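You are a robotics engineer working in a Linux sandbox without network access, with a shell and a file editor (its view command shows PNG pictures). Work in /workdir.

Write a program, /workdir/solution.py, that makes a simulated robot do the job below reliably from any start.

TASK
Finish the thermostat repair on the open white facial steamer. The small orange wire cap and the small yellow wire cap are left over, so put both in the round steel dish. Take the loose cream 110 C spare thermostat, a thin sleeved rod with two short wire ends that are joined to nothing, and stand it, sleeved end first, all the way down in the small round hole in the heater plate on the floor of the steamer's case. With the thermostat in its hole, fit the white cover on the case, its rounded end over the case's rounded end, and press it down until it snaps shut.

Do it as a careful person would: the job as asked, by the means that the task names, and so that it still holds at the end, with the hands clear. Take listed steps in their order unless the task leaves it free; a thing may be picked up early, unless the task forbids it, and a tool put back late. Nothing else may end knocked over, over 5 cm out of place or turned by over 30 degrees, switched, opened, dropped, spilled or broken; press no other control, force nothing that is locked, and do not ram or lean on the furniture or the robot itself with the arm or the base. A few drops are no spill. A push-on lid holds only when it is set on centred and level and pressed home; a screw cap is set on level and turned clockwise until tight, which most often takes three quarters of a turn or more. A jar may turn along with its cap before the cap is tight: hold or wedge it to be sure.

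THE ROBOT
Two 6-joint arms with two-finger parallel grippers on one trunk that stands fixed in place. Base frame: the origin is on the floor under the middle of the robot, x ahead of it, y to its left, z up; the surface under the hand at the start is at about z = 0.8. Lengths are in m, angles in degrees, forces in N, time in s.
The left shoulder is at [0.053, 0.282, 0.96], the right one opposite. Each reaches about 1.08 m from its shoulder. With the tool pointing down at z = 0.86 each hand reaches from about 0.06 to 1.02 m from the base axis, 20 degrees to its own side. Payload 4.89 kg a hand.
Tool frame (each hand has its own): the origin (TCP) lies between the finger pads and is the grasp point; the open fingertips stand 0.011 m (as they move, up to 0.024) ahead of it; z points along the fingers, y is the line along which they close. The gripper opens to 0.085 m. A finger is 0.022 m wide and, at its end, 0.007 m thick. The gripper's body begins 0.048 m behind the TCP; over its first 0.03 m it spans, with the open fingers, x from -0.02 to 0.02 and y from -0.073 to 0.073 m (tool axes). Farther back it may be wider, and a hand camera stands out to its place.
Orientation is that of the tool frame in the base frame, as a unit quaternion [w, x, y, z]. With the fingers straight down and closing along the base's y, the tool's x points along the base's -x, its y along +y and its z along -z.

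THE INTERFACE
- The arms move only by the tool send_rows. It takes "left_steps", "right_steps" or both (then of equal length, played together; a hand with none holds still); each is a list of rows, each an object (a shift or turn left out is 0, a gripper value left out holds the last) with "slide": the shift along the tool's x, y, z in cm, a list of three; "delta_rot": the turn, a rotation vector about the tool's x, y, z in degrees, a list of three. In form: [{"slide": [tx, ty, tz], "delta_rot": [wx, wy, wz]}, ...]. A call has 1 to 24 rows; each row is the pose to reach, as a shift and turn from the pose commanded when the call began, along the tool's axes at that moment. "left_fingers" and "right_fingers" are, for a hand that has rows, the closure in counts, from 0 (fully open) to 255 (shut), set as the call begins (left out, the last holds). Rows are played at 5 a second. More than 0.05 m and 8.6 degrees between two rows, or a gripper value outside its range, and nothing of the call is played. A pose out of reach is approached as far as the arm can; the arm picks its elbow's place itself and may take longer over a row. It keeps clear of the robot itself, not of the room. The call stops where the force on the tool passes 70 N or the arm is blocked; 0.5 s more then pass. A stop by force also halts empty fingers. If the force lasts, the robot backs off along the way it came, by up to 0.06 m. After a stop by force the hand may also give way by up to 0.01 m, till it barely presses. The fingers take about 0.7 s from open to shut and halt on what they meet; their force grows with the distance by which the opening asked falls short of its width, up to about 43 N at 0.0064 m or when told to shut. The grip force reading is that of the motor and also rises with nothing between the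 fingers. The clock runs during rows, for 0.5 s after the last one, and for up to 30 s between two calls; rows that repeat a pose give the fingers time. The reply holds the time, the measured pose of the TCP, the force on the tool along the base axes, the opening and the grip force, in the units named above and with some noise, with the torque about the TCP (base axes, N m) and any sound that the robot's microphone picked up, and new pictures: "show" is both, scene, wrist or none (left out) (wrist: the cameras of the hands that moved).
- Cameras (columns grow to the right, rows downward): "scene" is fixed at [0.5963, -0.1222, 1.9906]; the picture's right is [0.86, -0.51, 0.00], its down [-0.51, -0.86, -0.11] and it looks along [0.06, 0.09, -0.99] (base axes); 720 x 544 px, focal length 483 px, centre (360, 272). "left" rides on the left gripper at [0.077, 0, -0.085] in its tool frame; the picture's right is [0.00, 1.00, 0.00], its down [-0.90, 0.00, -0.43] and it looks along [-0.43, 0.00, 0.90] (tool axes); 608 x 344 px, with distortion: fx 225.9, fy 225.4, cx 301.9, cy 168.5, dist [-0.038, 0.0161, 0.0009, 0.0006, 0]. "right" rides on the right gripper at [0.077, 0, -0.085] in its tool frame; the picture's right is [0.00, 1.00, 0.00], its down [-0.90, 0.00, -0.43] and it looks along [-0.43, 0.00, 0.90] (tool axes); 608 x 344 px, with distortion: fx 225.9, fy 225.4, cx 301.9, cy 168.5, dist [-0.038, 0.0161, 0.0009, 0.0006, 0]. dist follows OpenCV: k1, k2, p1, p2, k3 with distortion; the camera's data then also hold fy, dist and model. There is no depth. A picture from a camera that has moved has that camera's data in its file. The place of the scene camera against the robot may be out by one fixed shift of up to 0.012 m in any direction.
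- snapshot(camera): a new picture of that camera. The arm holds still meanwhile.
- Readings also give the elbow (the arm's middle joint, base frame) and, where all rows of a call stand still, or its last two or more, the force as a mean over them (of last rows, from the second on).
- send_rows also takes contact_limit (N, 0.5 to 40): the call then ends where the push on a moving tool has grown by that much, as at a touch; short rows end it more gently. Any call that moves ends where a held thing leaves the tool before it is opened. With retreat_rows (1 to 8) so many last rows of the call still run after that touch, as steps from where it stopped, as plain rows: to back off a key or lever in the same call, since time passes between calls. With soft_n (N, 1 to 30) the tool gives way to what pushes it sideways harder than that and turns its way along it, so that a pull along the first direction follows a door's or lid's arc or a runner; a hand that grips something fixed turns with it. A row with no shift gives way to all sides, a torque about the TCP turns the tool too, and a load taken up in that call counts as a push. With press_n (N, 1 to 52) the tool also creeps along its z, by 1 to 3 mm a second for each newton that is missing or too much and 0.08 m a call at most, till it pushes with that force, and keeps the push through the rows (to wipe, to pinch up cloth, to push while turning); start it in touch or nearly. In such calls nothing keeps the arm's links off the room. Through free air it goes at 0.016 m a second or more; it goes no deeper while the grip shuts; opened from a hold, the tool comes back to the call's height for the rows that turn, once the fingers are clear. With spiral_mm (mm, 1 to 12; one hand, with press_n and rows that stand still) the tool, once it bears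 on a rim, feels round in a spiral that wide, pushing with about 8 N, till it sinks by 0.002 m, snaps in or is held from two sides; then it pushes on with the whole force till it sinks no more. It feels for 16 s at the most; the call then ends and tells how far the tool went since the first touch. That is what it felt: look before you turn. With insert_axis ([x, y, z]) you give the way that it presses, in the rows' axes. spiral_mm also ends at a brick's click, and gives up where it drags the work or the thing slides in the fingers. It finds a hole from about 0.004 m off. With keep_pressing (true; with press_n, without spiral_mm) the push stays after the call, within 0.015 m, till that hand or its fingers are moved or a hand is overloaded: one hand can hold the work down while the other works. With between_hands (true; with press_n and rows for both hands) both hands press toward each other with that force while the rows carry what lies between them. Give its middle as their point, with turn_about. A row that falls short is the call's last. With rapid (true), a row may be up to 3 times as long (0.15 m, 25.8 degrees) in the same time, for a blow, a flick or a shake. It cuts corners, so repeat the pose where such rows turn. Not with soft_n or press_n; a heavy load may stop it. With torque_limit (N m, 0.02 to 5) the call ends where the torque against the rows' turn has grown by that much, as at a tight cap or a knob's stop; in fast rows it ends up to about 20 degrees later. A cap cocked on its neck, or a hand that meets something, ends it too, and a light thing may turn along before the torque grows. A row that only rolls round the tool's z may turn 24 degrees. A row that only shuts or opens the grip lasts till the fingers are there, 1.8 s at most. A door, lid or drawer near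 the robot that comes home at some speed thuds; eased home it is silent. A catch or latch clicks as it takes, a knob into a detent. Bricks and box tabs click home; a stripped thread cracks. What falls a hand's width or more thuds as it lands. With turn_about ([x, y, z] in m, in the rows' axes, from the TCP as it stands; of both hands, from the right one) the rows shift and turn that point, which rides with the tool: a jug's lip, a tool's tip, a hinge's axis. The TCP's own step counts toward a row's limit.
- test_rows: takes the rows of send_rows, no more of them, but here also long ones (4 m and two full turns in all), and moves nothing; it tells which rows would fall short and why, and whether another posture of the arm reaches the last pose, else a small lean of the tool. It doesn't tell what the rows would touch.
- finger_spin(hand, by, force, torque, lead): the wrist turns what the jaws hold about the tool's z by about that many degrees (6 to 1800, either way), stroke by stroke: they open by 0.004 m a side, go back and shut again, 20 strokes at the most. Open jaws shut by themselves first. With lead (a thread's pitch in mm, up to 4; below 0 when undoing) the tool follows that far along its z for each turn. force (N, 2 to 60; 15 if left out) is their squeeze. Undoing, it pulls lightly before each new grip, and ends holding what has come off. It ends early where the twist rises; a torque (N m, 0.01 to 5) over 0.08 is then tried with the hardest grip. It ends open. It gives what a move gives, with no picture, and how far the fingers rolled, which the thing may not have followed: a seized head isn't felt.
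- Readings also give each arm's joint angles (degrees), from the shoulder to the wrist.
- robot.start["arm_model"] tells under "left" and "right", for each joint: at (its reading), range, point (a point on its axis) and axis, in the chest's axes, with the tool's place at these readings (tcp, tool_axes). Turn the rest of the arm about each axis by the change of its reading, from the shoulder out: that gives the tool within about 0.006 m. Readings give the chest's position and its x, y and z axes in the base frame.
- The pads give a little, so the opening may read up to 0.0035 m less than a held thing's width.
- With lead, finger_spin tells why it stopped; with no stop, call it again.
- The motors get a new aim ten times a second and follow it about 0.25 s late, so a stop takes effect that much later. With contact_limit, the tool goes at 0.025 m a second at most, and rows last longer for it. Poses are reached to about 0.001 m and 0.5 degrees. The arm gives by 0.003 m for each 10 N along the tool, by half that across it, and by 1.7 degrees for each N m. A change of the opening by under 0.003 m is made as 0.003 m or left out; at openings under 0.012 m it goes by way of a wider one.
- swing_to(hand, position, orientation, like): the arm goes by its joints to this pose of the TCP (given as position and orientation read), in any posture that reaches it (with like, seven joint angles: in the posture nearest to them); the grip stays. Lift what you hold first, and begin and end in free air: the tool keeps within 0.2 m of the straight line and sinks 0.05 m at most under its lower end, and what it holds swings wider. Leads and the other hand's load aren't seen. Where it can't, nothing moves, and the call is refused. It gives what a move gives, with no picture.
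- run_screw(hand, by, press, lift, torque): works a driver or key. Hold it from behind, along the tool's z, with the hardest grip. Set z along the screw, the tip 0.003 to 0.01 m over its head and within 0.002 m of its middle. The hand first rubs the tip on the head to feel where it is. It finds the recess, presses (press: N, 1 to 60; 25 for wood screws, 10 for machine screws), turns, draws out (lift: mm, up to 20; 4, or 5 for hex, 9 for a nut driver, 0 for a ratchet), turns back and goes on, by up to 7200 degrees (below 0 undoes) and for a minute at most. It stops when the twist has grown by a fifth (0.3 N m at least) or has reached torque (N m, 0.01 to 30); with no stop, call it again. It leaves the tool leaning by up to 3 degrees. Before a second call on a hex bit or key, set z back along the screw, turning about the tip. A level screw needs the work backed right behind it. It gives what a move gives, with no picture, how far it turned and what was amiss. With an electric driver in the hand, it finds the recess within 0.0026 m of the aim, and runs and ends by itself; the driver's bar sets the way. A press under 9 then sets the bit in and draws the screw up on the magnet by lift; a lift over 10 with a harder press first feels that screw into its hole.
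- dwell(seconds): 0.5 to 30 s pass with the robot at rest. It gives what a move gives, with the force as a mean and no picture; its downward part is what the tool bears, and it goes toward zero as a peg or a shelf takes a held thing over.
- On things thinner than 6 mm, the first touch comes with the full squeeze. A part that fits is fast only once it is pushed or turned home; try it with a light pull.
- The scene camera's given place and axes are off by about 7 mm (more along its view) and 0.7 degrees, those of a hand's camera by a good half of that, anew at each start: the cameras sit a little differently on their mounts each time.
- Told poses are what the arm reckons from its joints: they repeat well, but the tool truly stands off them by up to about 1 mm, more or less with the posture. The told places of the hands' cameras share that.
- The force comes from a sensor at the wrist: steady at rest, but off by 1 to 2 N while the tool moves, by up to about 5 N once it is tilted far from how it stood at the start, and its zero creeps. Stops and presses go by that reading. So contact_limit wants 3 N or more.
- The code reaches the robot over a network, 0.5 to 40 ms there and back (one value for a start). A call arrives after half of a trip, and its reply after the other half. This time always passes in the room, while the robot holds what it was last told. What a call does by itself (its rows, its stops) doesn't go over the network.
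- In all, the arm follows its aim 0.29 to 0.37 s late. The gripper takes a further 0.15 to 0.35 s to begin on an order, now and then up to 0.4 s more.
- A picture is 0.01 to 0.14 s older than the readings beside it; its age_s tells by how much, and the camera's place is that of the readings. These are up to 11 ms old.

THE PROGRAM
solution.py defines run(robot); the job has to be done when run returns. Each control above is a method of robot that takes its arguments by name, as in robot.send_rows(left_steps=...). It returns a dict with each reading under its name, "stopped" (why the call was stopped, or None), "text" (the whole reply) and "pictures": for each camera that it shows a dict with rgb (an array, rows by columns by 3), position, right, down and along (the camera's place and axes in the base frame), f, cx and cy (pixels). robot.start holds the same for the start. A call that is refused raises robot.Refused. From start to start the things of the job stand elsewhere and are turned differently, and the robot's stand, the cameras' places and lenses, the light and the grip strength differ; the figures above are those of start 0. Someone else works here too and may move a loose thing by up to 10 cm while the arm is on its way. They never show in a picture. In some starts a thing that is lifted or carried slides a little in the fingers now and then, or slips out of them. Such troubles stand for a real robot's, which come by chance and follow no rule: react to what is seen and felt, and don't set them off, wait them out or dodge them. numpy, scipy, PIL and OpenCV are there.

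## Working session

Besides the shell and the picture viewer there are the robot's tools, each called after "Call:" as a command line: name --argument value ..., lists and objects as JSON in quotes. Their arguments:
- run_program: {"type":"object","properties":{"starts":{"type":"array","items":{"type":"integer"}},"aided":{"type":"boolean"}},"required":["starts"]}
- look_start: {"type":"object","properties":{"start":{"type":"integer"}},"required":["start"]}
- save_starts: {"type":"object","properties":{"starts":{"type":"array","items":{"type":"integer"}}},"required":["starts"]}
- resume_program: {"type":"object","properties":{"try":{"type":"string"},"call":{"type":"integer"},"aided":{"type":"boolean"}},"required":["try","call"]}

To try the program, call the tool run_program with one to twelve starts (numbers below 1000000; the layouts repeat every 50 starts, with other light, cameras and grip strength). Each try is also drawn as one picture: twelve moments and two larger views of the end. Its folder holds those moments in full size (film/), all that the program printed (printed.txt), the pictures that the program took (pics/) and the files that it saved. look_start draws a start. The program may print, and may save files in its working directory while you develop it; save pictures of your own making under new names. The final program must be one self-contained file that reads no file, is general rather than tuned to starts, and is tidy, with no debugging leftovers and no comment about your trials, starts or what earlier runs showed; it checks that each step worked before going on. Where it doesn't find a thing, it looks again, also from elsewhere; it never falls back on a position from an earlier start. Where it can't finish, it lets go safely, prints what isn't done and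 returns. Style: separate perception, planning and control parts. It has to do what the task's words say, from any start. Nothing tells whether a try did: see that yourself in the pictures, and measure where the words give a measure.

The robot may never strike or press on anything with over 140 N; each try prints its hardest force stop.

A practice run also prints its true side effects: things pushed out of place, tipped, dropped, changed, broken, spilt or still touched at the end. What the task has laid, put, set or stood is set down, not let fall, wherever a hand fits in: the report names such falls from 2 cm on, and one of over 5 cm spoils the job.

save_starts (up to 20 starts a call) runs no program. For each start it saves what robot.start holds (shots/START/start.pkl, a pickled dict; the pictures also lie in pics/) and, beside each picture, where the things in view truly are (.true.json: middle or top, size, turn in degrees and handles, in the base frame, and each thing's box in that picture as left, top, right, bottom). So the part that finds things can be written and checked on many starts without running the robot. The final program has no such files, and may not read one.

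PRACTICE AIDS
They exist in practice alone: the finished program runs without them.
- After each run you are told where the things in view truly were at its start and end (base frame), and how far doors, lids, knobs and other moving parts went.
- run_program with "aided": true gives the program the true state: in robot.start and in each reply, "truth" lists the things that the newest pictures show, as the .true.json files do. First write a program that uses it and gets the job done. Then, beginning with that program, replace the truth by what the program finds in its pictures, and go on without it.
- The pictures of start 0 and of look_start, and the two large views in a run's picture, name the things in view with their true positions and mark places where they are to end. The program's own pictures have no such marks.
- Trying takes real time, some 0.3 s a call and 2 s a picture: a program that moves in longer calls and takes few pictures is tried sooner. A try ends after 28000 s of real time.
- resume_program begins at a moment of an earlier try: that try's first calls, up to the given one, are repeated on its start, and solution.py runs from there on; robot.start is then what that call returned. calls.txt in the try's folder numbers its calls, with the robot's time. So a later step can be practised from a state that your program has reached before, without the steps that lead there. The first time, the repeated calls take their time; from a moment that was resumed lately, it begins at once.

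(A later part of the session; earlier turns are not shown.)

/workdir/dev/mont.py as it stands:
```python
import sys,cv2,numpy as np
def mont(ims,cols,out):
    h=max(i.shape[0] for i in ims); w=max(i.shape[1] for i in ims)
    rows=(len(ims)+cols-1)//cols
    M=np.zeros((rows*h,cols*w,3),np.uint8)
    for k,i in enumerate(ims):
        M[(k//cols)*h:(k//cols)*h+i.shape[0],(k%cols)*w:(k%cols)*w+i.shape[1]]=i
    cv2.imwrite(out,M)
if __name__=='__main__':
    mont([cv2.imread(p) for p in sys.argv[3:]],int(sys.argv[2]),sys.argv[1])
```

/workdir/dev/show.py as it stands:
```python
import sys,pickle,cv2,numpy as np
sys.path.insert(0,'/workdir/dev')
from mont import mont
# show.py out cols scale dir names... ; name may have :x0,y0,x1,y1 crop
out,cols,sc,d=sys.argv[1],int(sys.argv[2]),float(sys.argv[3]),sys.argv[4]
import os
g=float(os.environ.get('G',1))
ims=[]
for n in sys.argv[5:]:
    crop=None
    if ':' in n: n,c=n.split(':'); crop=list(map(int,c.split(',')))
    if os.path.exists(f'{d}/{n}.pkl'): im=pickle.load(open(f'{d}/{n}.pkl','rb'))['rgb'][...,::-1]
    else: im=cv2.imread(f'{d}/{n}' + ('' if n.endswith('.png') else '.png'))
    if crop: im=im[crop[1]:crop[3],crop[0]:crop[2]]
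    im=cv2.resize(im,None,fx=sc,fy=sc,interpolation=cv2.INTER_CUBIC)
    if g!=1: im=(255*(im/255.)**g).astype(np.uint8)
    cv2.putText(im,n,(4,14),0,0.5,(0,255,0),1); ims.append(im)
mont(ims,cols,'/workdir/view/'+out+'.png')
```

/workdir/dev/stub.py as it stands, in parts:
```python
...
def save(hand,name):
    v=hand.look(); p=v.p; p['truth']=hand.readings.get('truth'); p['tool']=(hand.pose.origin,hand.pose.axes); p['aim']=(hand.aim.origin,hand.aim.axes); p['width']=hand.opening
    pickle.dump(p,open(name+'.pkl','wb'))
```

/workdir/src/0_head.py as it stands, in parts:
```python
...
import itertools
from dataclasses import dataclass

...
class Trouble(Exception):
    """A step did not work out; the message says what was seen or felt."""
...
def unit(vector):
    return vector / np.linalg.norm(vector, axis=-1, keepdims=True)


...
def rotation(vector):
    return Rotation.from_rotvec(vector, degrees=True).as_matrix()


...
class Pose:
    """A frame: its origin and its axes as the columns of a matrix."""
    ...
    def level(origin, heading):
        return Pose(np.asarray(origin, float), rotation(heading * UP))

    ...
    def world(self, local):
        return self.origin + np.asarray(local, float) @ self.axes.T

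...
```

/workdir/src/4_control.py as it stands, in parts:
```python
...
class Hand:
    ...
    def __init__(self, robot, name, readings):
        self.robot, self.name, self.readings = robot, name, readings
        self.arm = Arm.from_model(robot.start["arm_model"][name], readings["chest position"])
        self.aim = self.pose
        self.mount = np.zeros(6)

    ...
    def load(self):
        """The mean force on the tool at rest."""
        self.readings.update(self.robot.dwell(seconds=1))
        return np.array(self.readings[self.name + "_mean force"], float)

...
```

View /workdir/view/a.png

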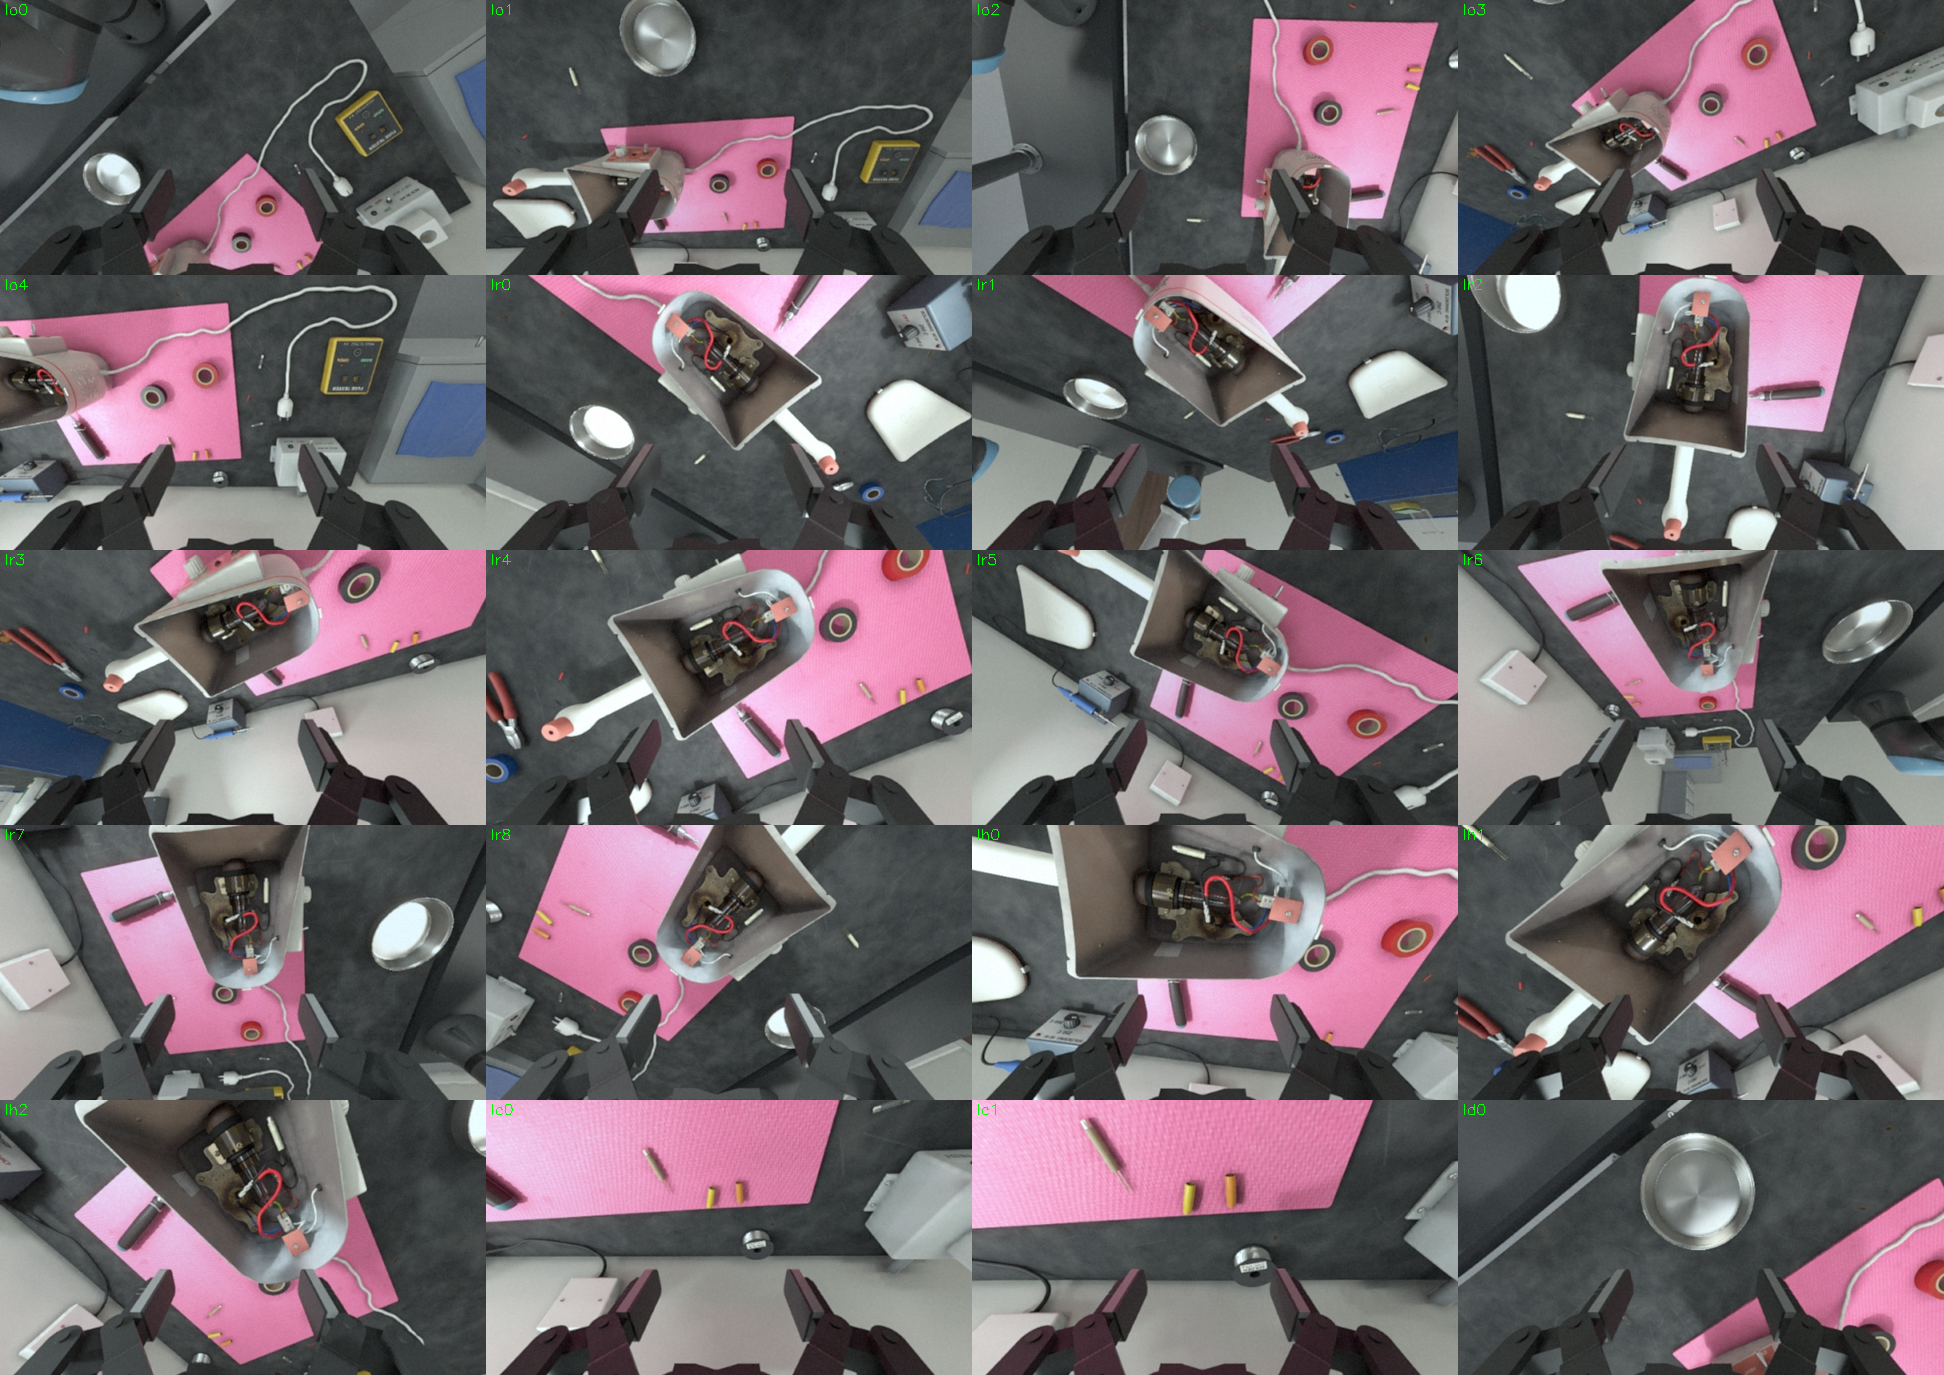

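View /workdir/view/b.png

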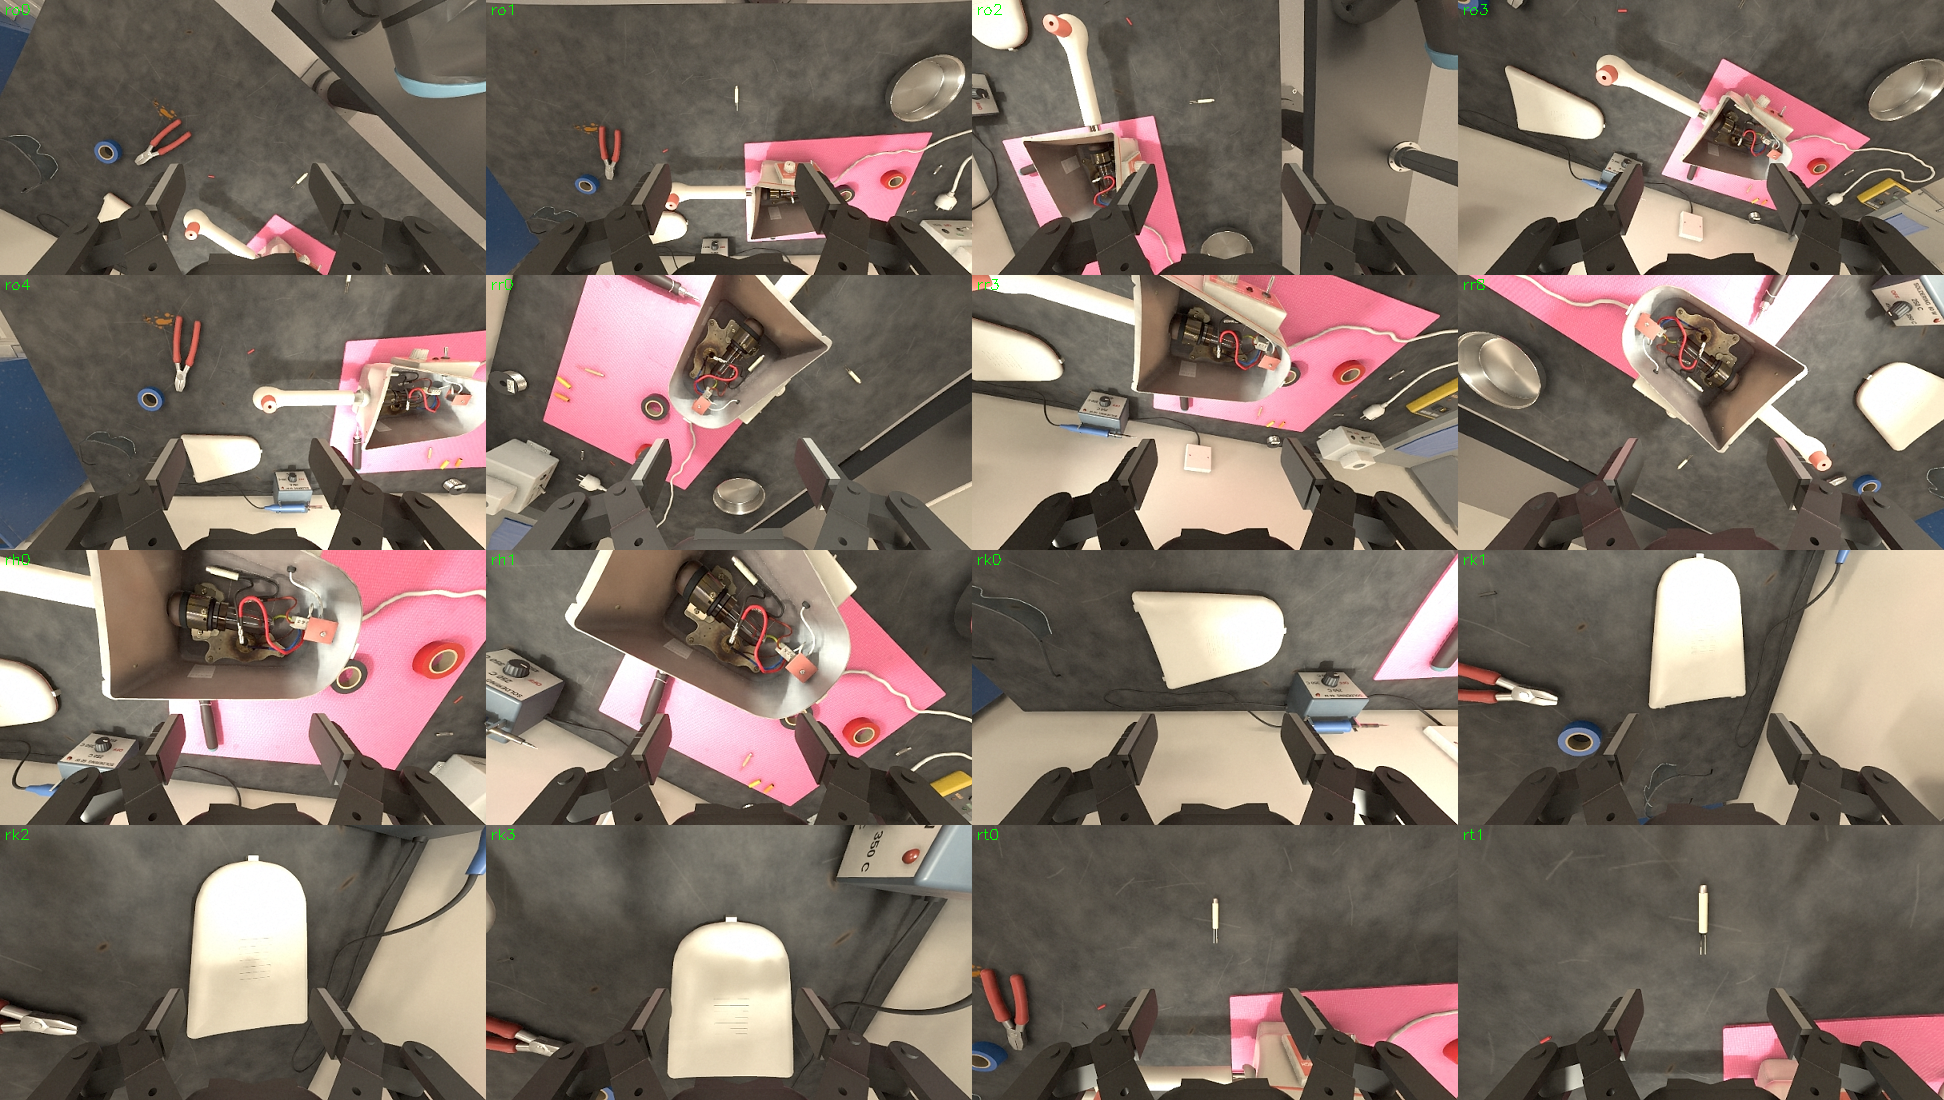

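```bash
cd /workdir; cat > src/2a_camera.py <<'E'
# ---------------------------------------------------------------------------------------
# Perception: cameras
# ---------------------------------------------------------------------------------------

OPEN_FINGER = np.array([[0.0, 1.0], [0.22, 0.70], [0.30, 0.56], [0.40, 0.56], [0.40, 0.70],
                        [0.34, 0.88], [0.5, 0.88], [0.5, 1.0]])     # as shares of the picture


def free_of_gripper(shape, opening):
    """A mask of the pixels in which a hand camera does not see its own gripper."""
    height, width = shape
    free = np.ones(shape, np.uint8)
    if opening < 0.08:
        free[int(0.56 * height):] = 0
    for finger in (OPEN_FINGER, OPEN_FINGER * [-1, 1] + [1, 0]):
        cv2.fillPoly(free, [np.int32(finger * [width, height])], 0)
    return free


@dataclass(frozen=True, eq=False)
class View:
    """A picture with its camera, whose axes are the picture's right, down and along."""
    rgb: np.ndarray
    free: np.ndarray
    camera: Pose
    lens: np.ndarray
    distortion: np.ndarray

    @staticmethod
    def from_picture(picture, opening):
        u, _, v = np.linalg.svd(np.column_stack([picture[k] for k in ("right", "down", "along")]))
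        lens = np.array([[picture["f"], 0, picture["cx"]],
                         [0, picture.get("fy", picture["f"]), picture["cy"]], [0, 0, 1]], float)
        rgb = np.ascontiguousarray(picture["rgb"])
        return View(rgb, free_of_gripper(rgb.shape[:2], opening),
                    Pose(np.array(picture["position"], float), u @ v), lens,
                    np.array(picture.get("dist", np.zeros(5)), float))

    def remounted(self, mount):
        """The view with its camera shifted and turned on its mount, along its own axes."""
        return replace(self, camera=self.camera @ Pose(mount[:3], rotation(mount[3:])))

    def project(self, points):
        local = self.camera.local(points)
        depth = np.maximum(local[..., 2], 1e-6)
        x, y = np.clip(local[..., 0] / depth, -3, 3), np.clip(local[..., 1] / depth, -3, 3)
        k1, k2, p1, p2, k3 = self.distortion
        r2 = x * x + y * y
        radial = 1 + r2 * (k1 + r2 * (k2 + r2 * k3))
        bent = np.stack([x * radial + 2 * p1 * x * y + p2 * (r2 + 2 * x * x),
                         y * radial + 2 * p2 * x * y + p1 * (r2 + 2 * y * y)], axis=-1)
        return bent * np.diag(self.lens)[:2] + self.lens[:2, 2]

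    def local_rays(self, pixels):
        pixels = np.asarray(pixels, float).reshape(-1, 1, 2)
        flat = cv2.undistortPointsIter(pixels, self.lens, self.distortion, None, None,
                                       (3, 30, 1e-9)).reshape(-1, 2)
        return unit(np.column_stack([flat, np.ones(len(flat))]))

    def sample(self, points):
        """The colours at a two-dimensional array of points, and which of them are in sight."""
        pixels = self.project(points).astype(np.float32)
        colours = cv2.remap(self.rgb.astype(np.float32), pixels, None, cv2.INTER_CUBIC,
                            borderMode=cv2.BORDER_REPLICATE)
        seen = cv2.remap(self.free, pixels, None, cv2.INTER_NEAREST) > 0
        return np.clip(colours, 0, 255), seen


def matched_rays(views):
    """Pairs of view numbers, and of rays in camera axes, that show the same spot."""
    sift = cv2.SIFT_create(nfeatures=1500, contrastThreshold=0.01)
    features = {}
    for number, view in enumerate(views):
        grey = cv2.cvtColor(view.rgb, cv2.COLOR_RGB2GRAY) / 255.0
        spots, descriptors = sift.detectAndCompute(np.uint8(255 * grey ** 0.6), view.free)
        if len(spots) > 2:
            features[number] = view.local_rays([spot.pt for spot in spots]), descriptors
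    numbers, rays = [], []
    for i, j in itertools.combinations(features, 2):
        for best, second in cv2.BFMatcher().knnMatch(features[i][1], features[j][1], k=2):
            if best.distance < 0.75 * second.distance:
                numbers.append((i, j))
                rays.append((features[i][0][best.queryIdx], features[j][0][best.trainIdx]))
    return np.array(numbers), np.array(rays)


def calibrate_mount(views):
    """The shift and turn of a hand camera on its mount that make its views agree."""
    numbers, rays = matched_rays(views)
    if len(numbers) < 200:
        raise Trouble("the hand camera's pictures have too little in common to calibrate it")
    origins = np.array([view.camera.origin for view in views])
    axes = np.array([view.camera.axes for view in views])
    prior = np.repeat([0.004, 0.4], 3)

    def misses(mount, chosen):
        pairs = numbers[chosen]
        a, b = np.einsum("nkij,nkj->kni", (axes @ rotation(mount[3:]))[pairs], rays[chosen])
        baseline = np.diff((origins + axes @ mount[:3])[pairs], axis=1)[:, 0]
        spread = np.sqrt(np.sum(np.cross(baseline, a) ** 2 + np.cross(baseline, b) ** 2, axis=1))
        return views[0].lens[0, 0] * np.sum(np.cross(a, b) * baseline, axis=1) / (spread + 1e-9)

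    mount = np.zeros(6)
    for limit in (12.0, 5.0, 2.0, 1.2, 1.0):
        chosen = np.abs(misses(mount, slice(None))) < limit
        mount = least_squares(lambda m: np.append(misses(m, chosen), 0.3 * m / prior), mount,
                              loss="soft_l1", f_scale=0.4, x_scale=prior).x
    return mount


E
sed -i 's/^from dataclasses import dataclass/from dataclasses import dataclass, replace/' src/0_head.py
cat > build.sh <<'E'
#!/bin/bash
cd /workdir; cat src/*.py > dev/sol.py
E
chmod +x build.sh; ./build.sh
cat > dev/data.py <<'E'
import pickle,glob,os,json,sys
sys.path.insert(0,'/workdir/dev')
from sol import *
from mont import mont
np.set_printoptions(linewidth=200,suppress=True,precision=4)
OFF={'013_start0':(0,0),'013_start27':(0,0),'013_start48':(0.05,-0.05),'013_start4':(0,0.1)}
def raw(run,pat):
    out={}
    for f in sorted(glob.glob(f'/workdir/runs/{run}/{pat}.pkl')):
        p=pickle.load(open(f,'rb')); out[os.path.basename(f)[:-4]]=View.from_picture(p,p['width'])
    return out
def mounts(run):
    f=f'/workdir/runs/{run}/mounts.npy'
    if not os.path.exists(f): np.save(f,[calibrate_mount(list(raw(run,c+'[orh]?').values())) for c in 'lr'])
    return dict(zip('lr',np.load(f)))
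def views(run,pat):
    M=mounts(run); return {n:v.remounted(M[n[0]]) for n,v in raw(run,pat).items()}
def plane(frame,x0,x1,y0,y1,res,z=0):
    X,Y=np.meshgrid(np.arange(x0,x1,res),np.arange(y1,y0,-res)); return frame.world(np.stack([X,Y,X*0+z],-1))
def bgr(c,g=0.8): return np.uint8(255*(np.clip(c,0,255)/255)**g)[...,::-1].copy()
def label(im,t): cv2.putText(im,t,(4,14),0,0.5,(0,255,0),1); return im
E
cat > /tmp/a.py <<'E'
import sys; sys.path.insert(0,'/workdir/dev')
from data import *
import time
for run in OFF:
    t=time.time(); print(run,mounts(run),time.time()-t)
ims=[]
for run in ['013_start27','013_start48']:
    F=Pose.level([0.645+OFF[run][0],-0.0075+OFF[run][1],0.945],90); g=plane(F,-0.125,0.125,-0.1,0.1,0.0004)
    for c in 'lr':
        V=views(run,c+'[rh]?'); acc=0;n=0
        for k,v in V.items():
            col,seen=v.sample(g); acc=acc+col*seen[...,None]; n=n+seen[...,None]
        ims.append(label(bgr(acc/n),run+c))
    ims.append(bgr(V['rr0'].sample(g)[0]))
mont(ims,3,'/workdir/view/a.png')
E
python3 /tmp/a.py
```

```text
013_start0 {'l': array([0.0028, 0.0009, 0.0001, 0.0463, 0.0781, 0.0055]), 'r': array([ 0.0025, -0.0029,  0.0064,  0.2663, -0.2058, -0.0435])} 3.623868227005005
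013_start27 {'l': array([ 0.0047, -0.0015, -0.0026,  0.3786, -0.3152,  0.2014]), 'r': array([-0.0024,  0.0013,  0.0012,  0.1137, -0.3387, -0.2438])} 3.1836698055267334
013_start48 {'l': array([-0.0019, -0.0025,  0.0002, -0.1358, -0.0759, -0.2095]), 'r': array([-0.0038,  0.0033, -0.003 ,  0.6218,  0.0148,  0.2876])} 2.625836133956909
013_start4 {'l': array([-0.0016, -0.0043,  0.0047,  0.2722,  0.2334, -0.0982]), 'r': array([-0.0012,  0.0036,  0.0067, -0.1328,  0.634 , -0.295 ])} 2.7631192207336426
```

View /workdir/view/a.png

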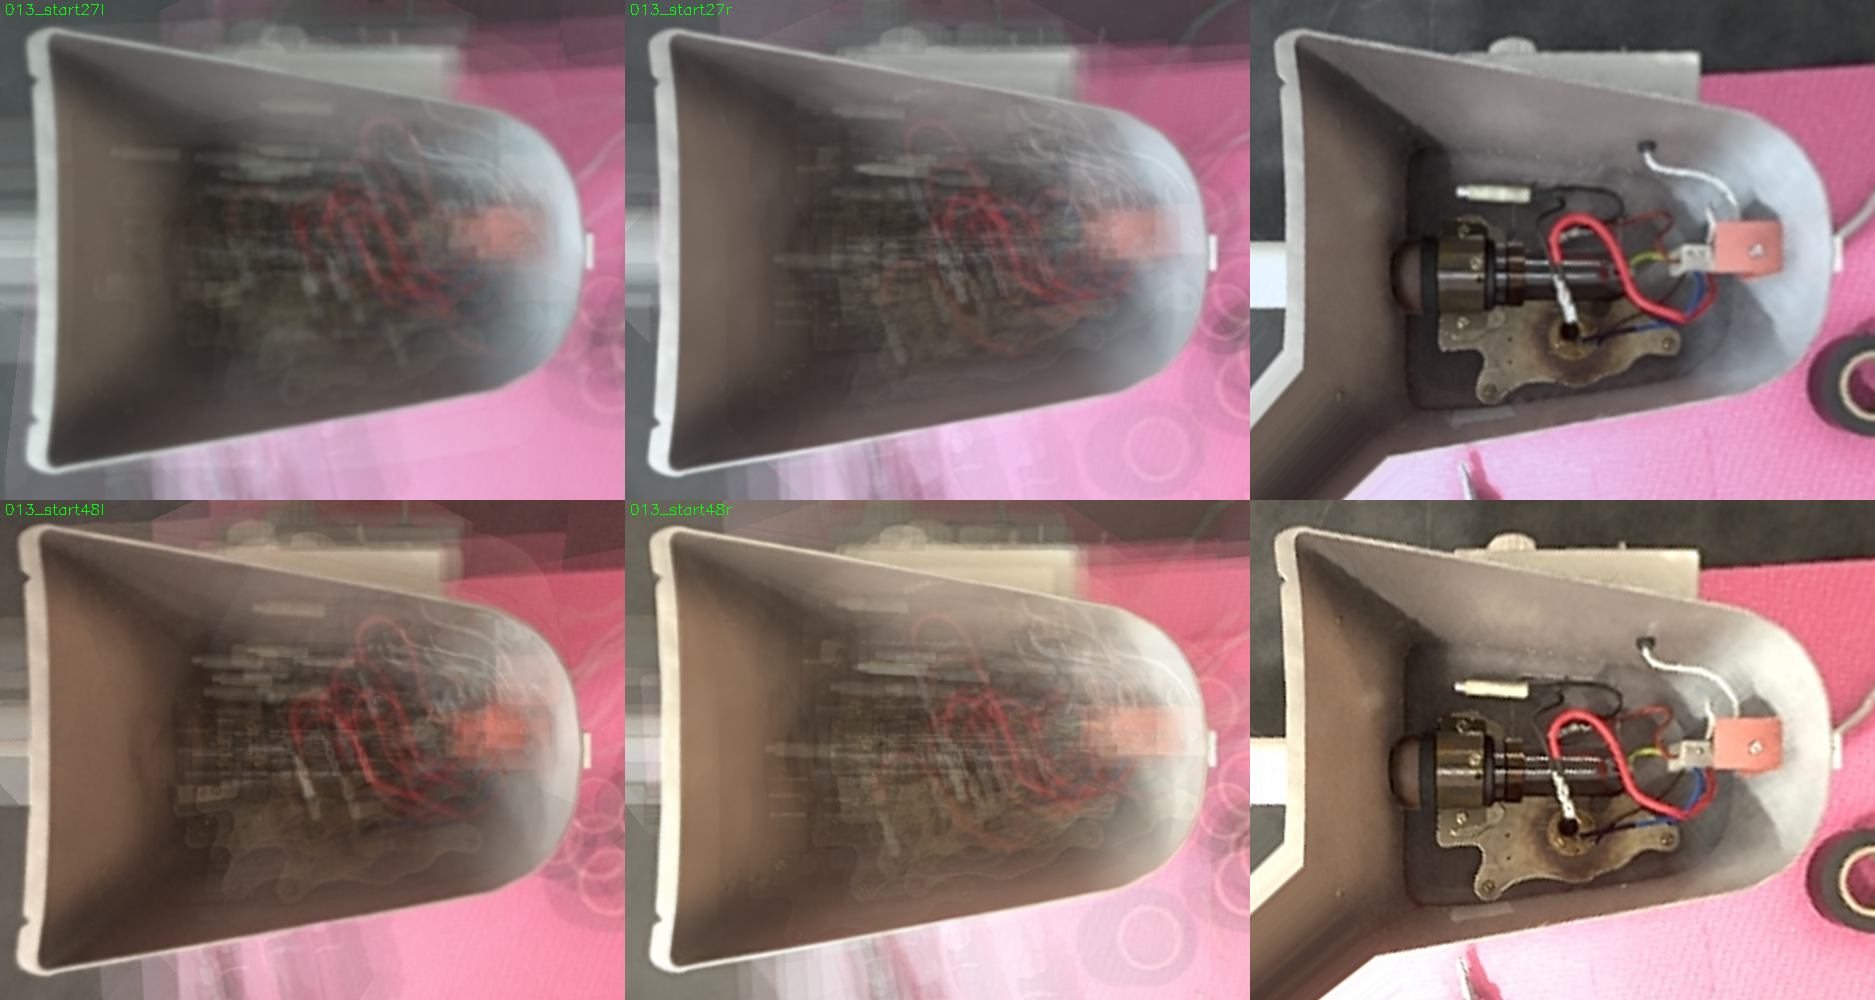

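```bash
cd /workdir; cat > /tmp/a.py <<'E'
import sys; sys.path.insert(0,'/workdir/dev')
from data import *
ims=[]
for run in ['013_start27']:
    F=Pose.level([0.852+OFF[run][0],-0.428+OFF[run][1],0.812],98); g=plane(F,-0.125,0.125,-0.1,0.1,0.0004)
    V=views(run,'rk?')
    for k,v in V.items(): ims.append(label(bgr(v.sample(g)[0],1),k+str(F.local(v.camera.origin))))
M=mounts('013_start0')
for k,v in raw('013_start0','rk[01]').items():
    F=Pose.level([0.852,-0.428,0.812],98); ims.append(label(bgr(v.remounted(M['r']).sample(g)[0],1),k))
mont(ims,3,'/workdir/view/a.png')
E
python3 /tmp/a.py; G=0.8 python3 dev/show.py b 3 1 runs/005_start0 c0 c1 c2 c3 c4 w0 w2 w3 w4
```

```text
(no output)
```

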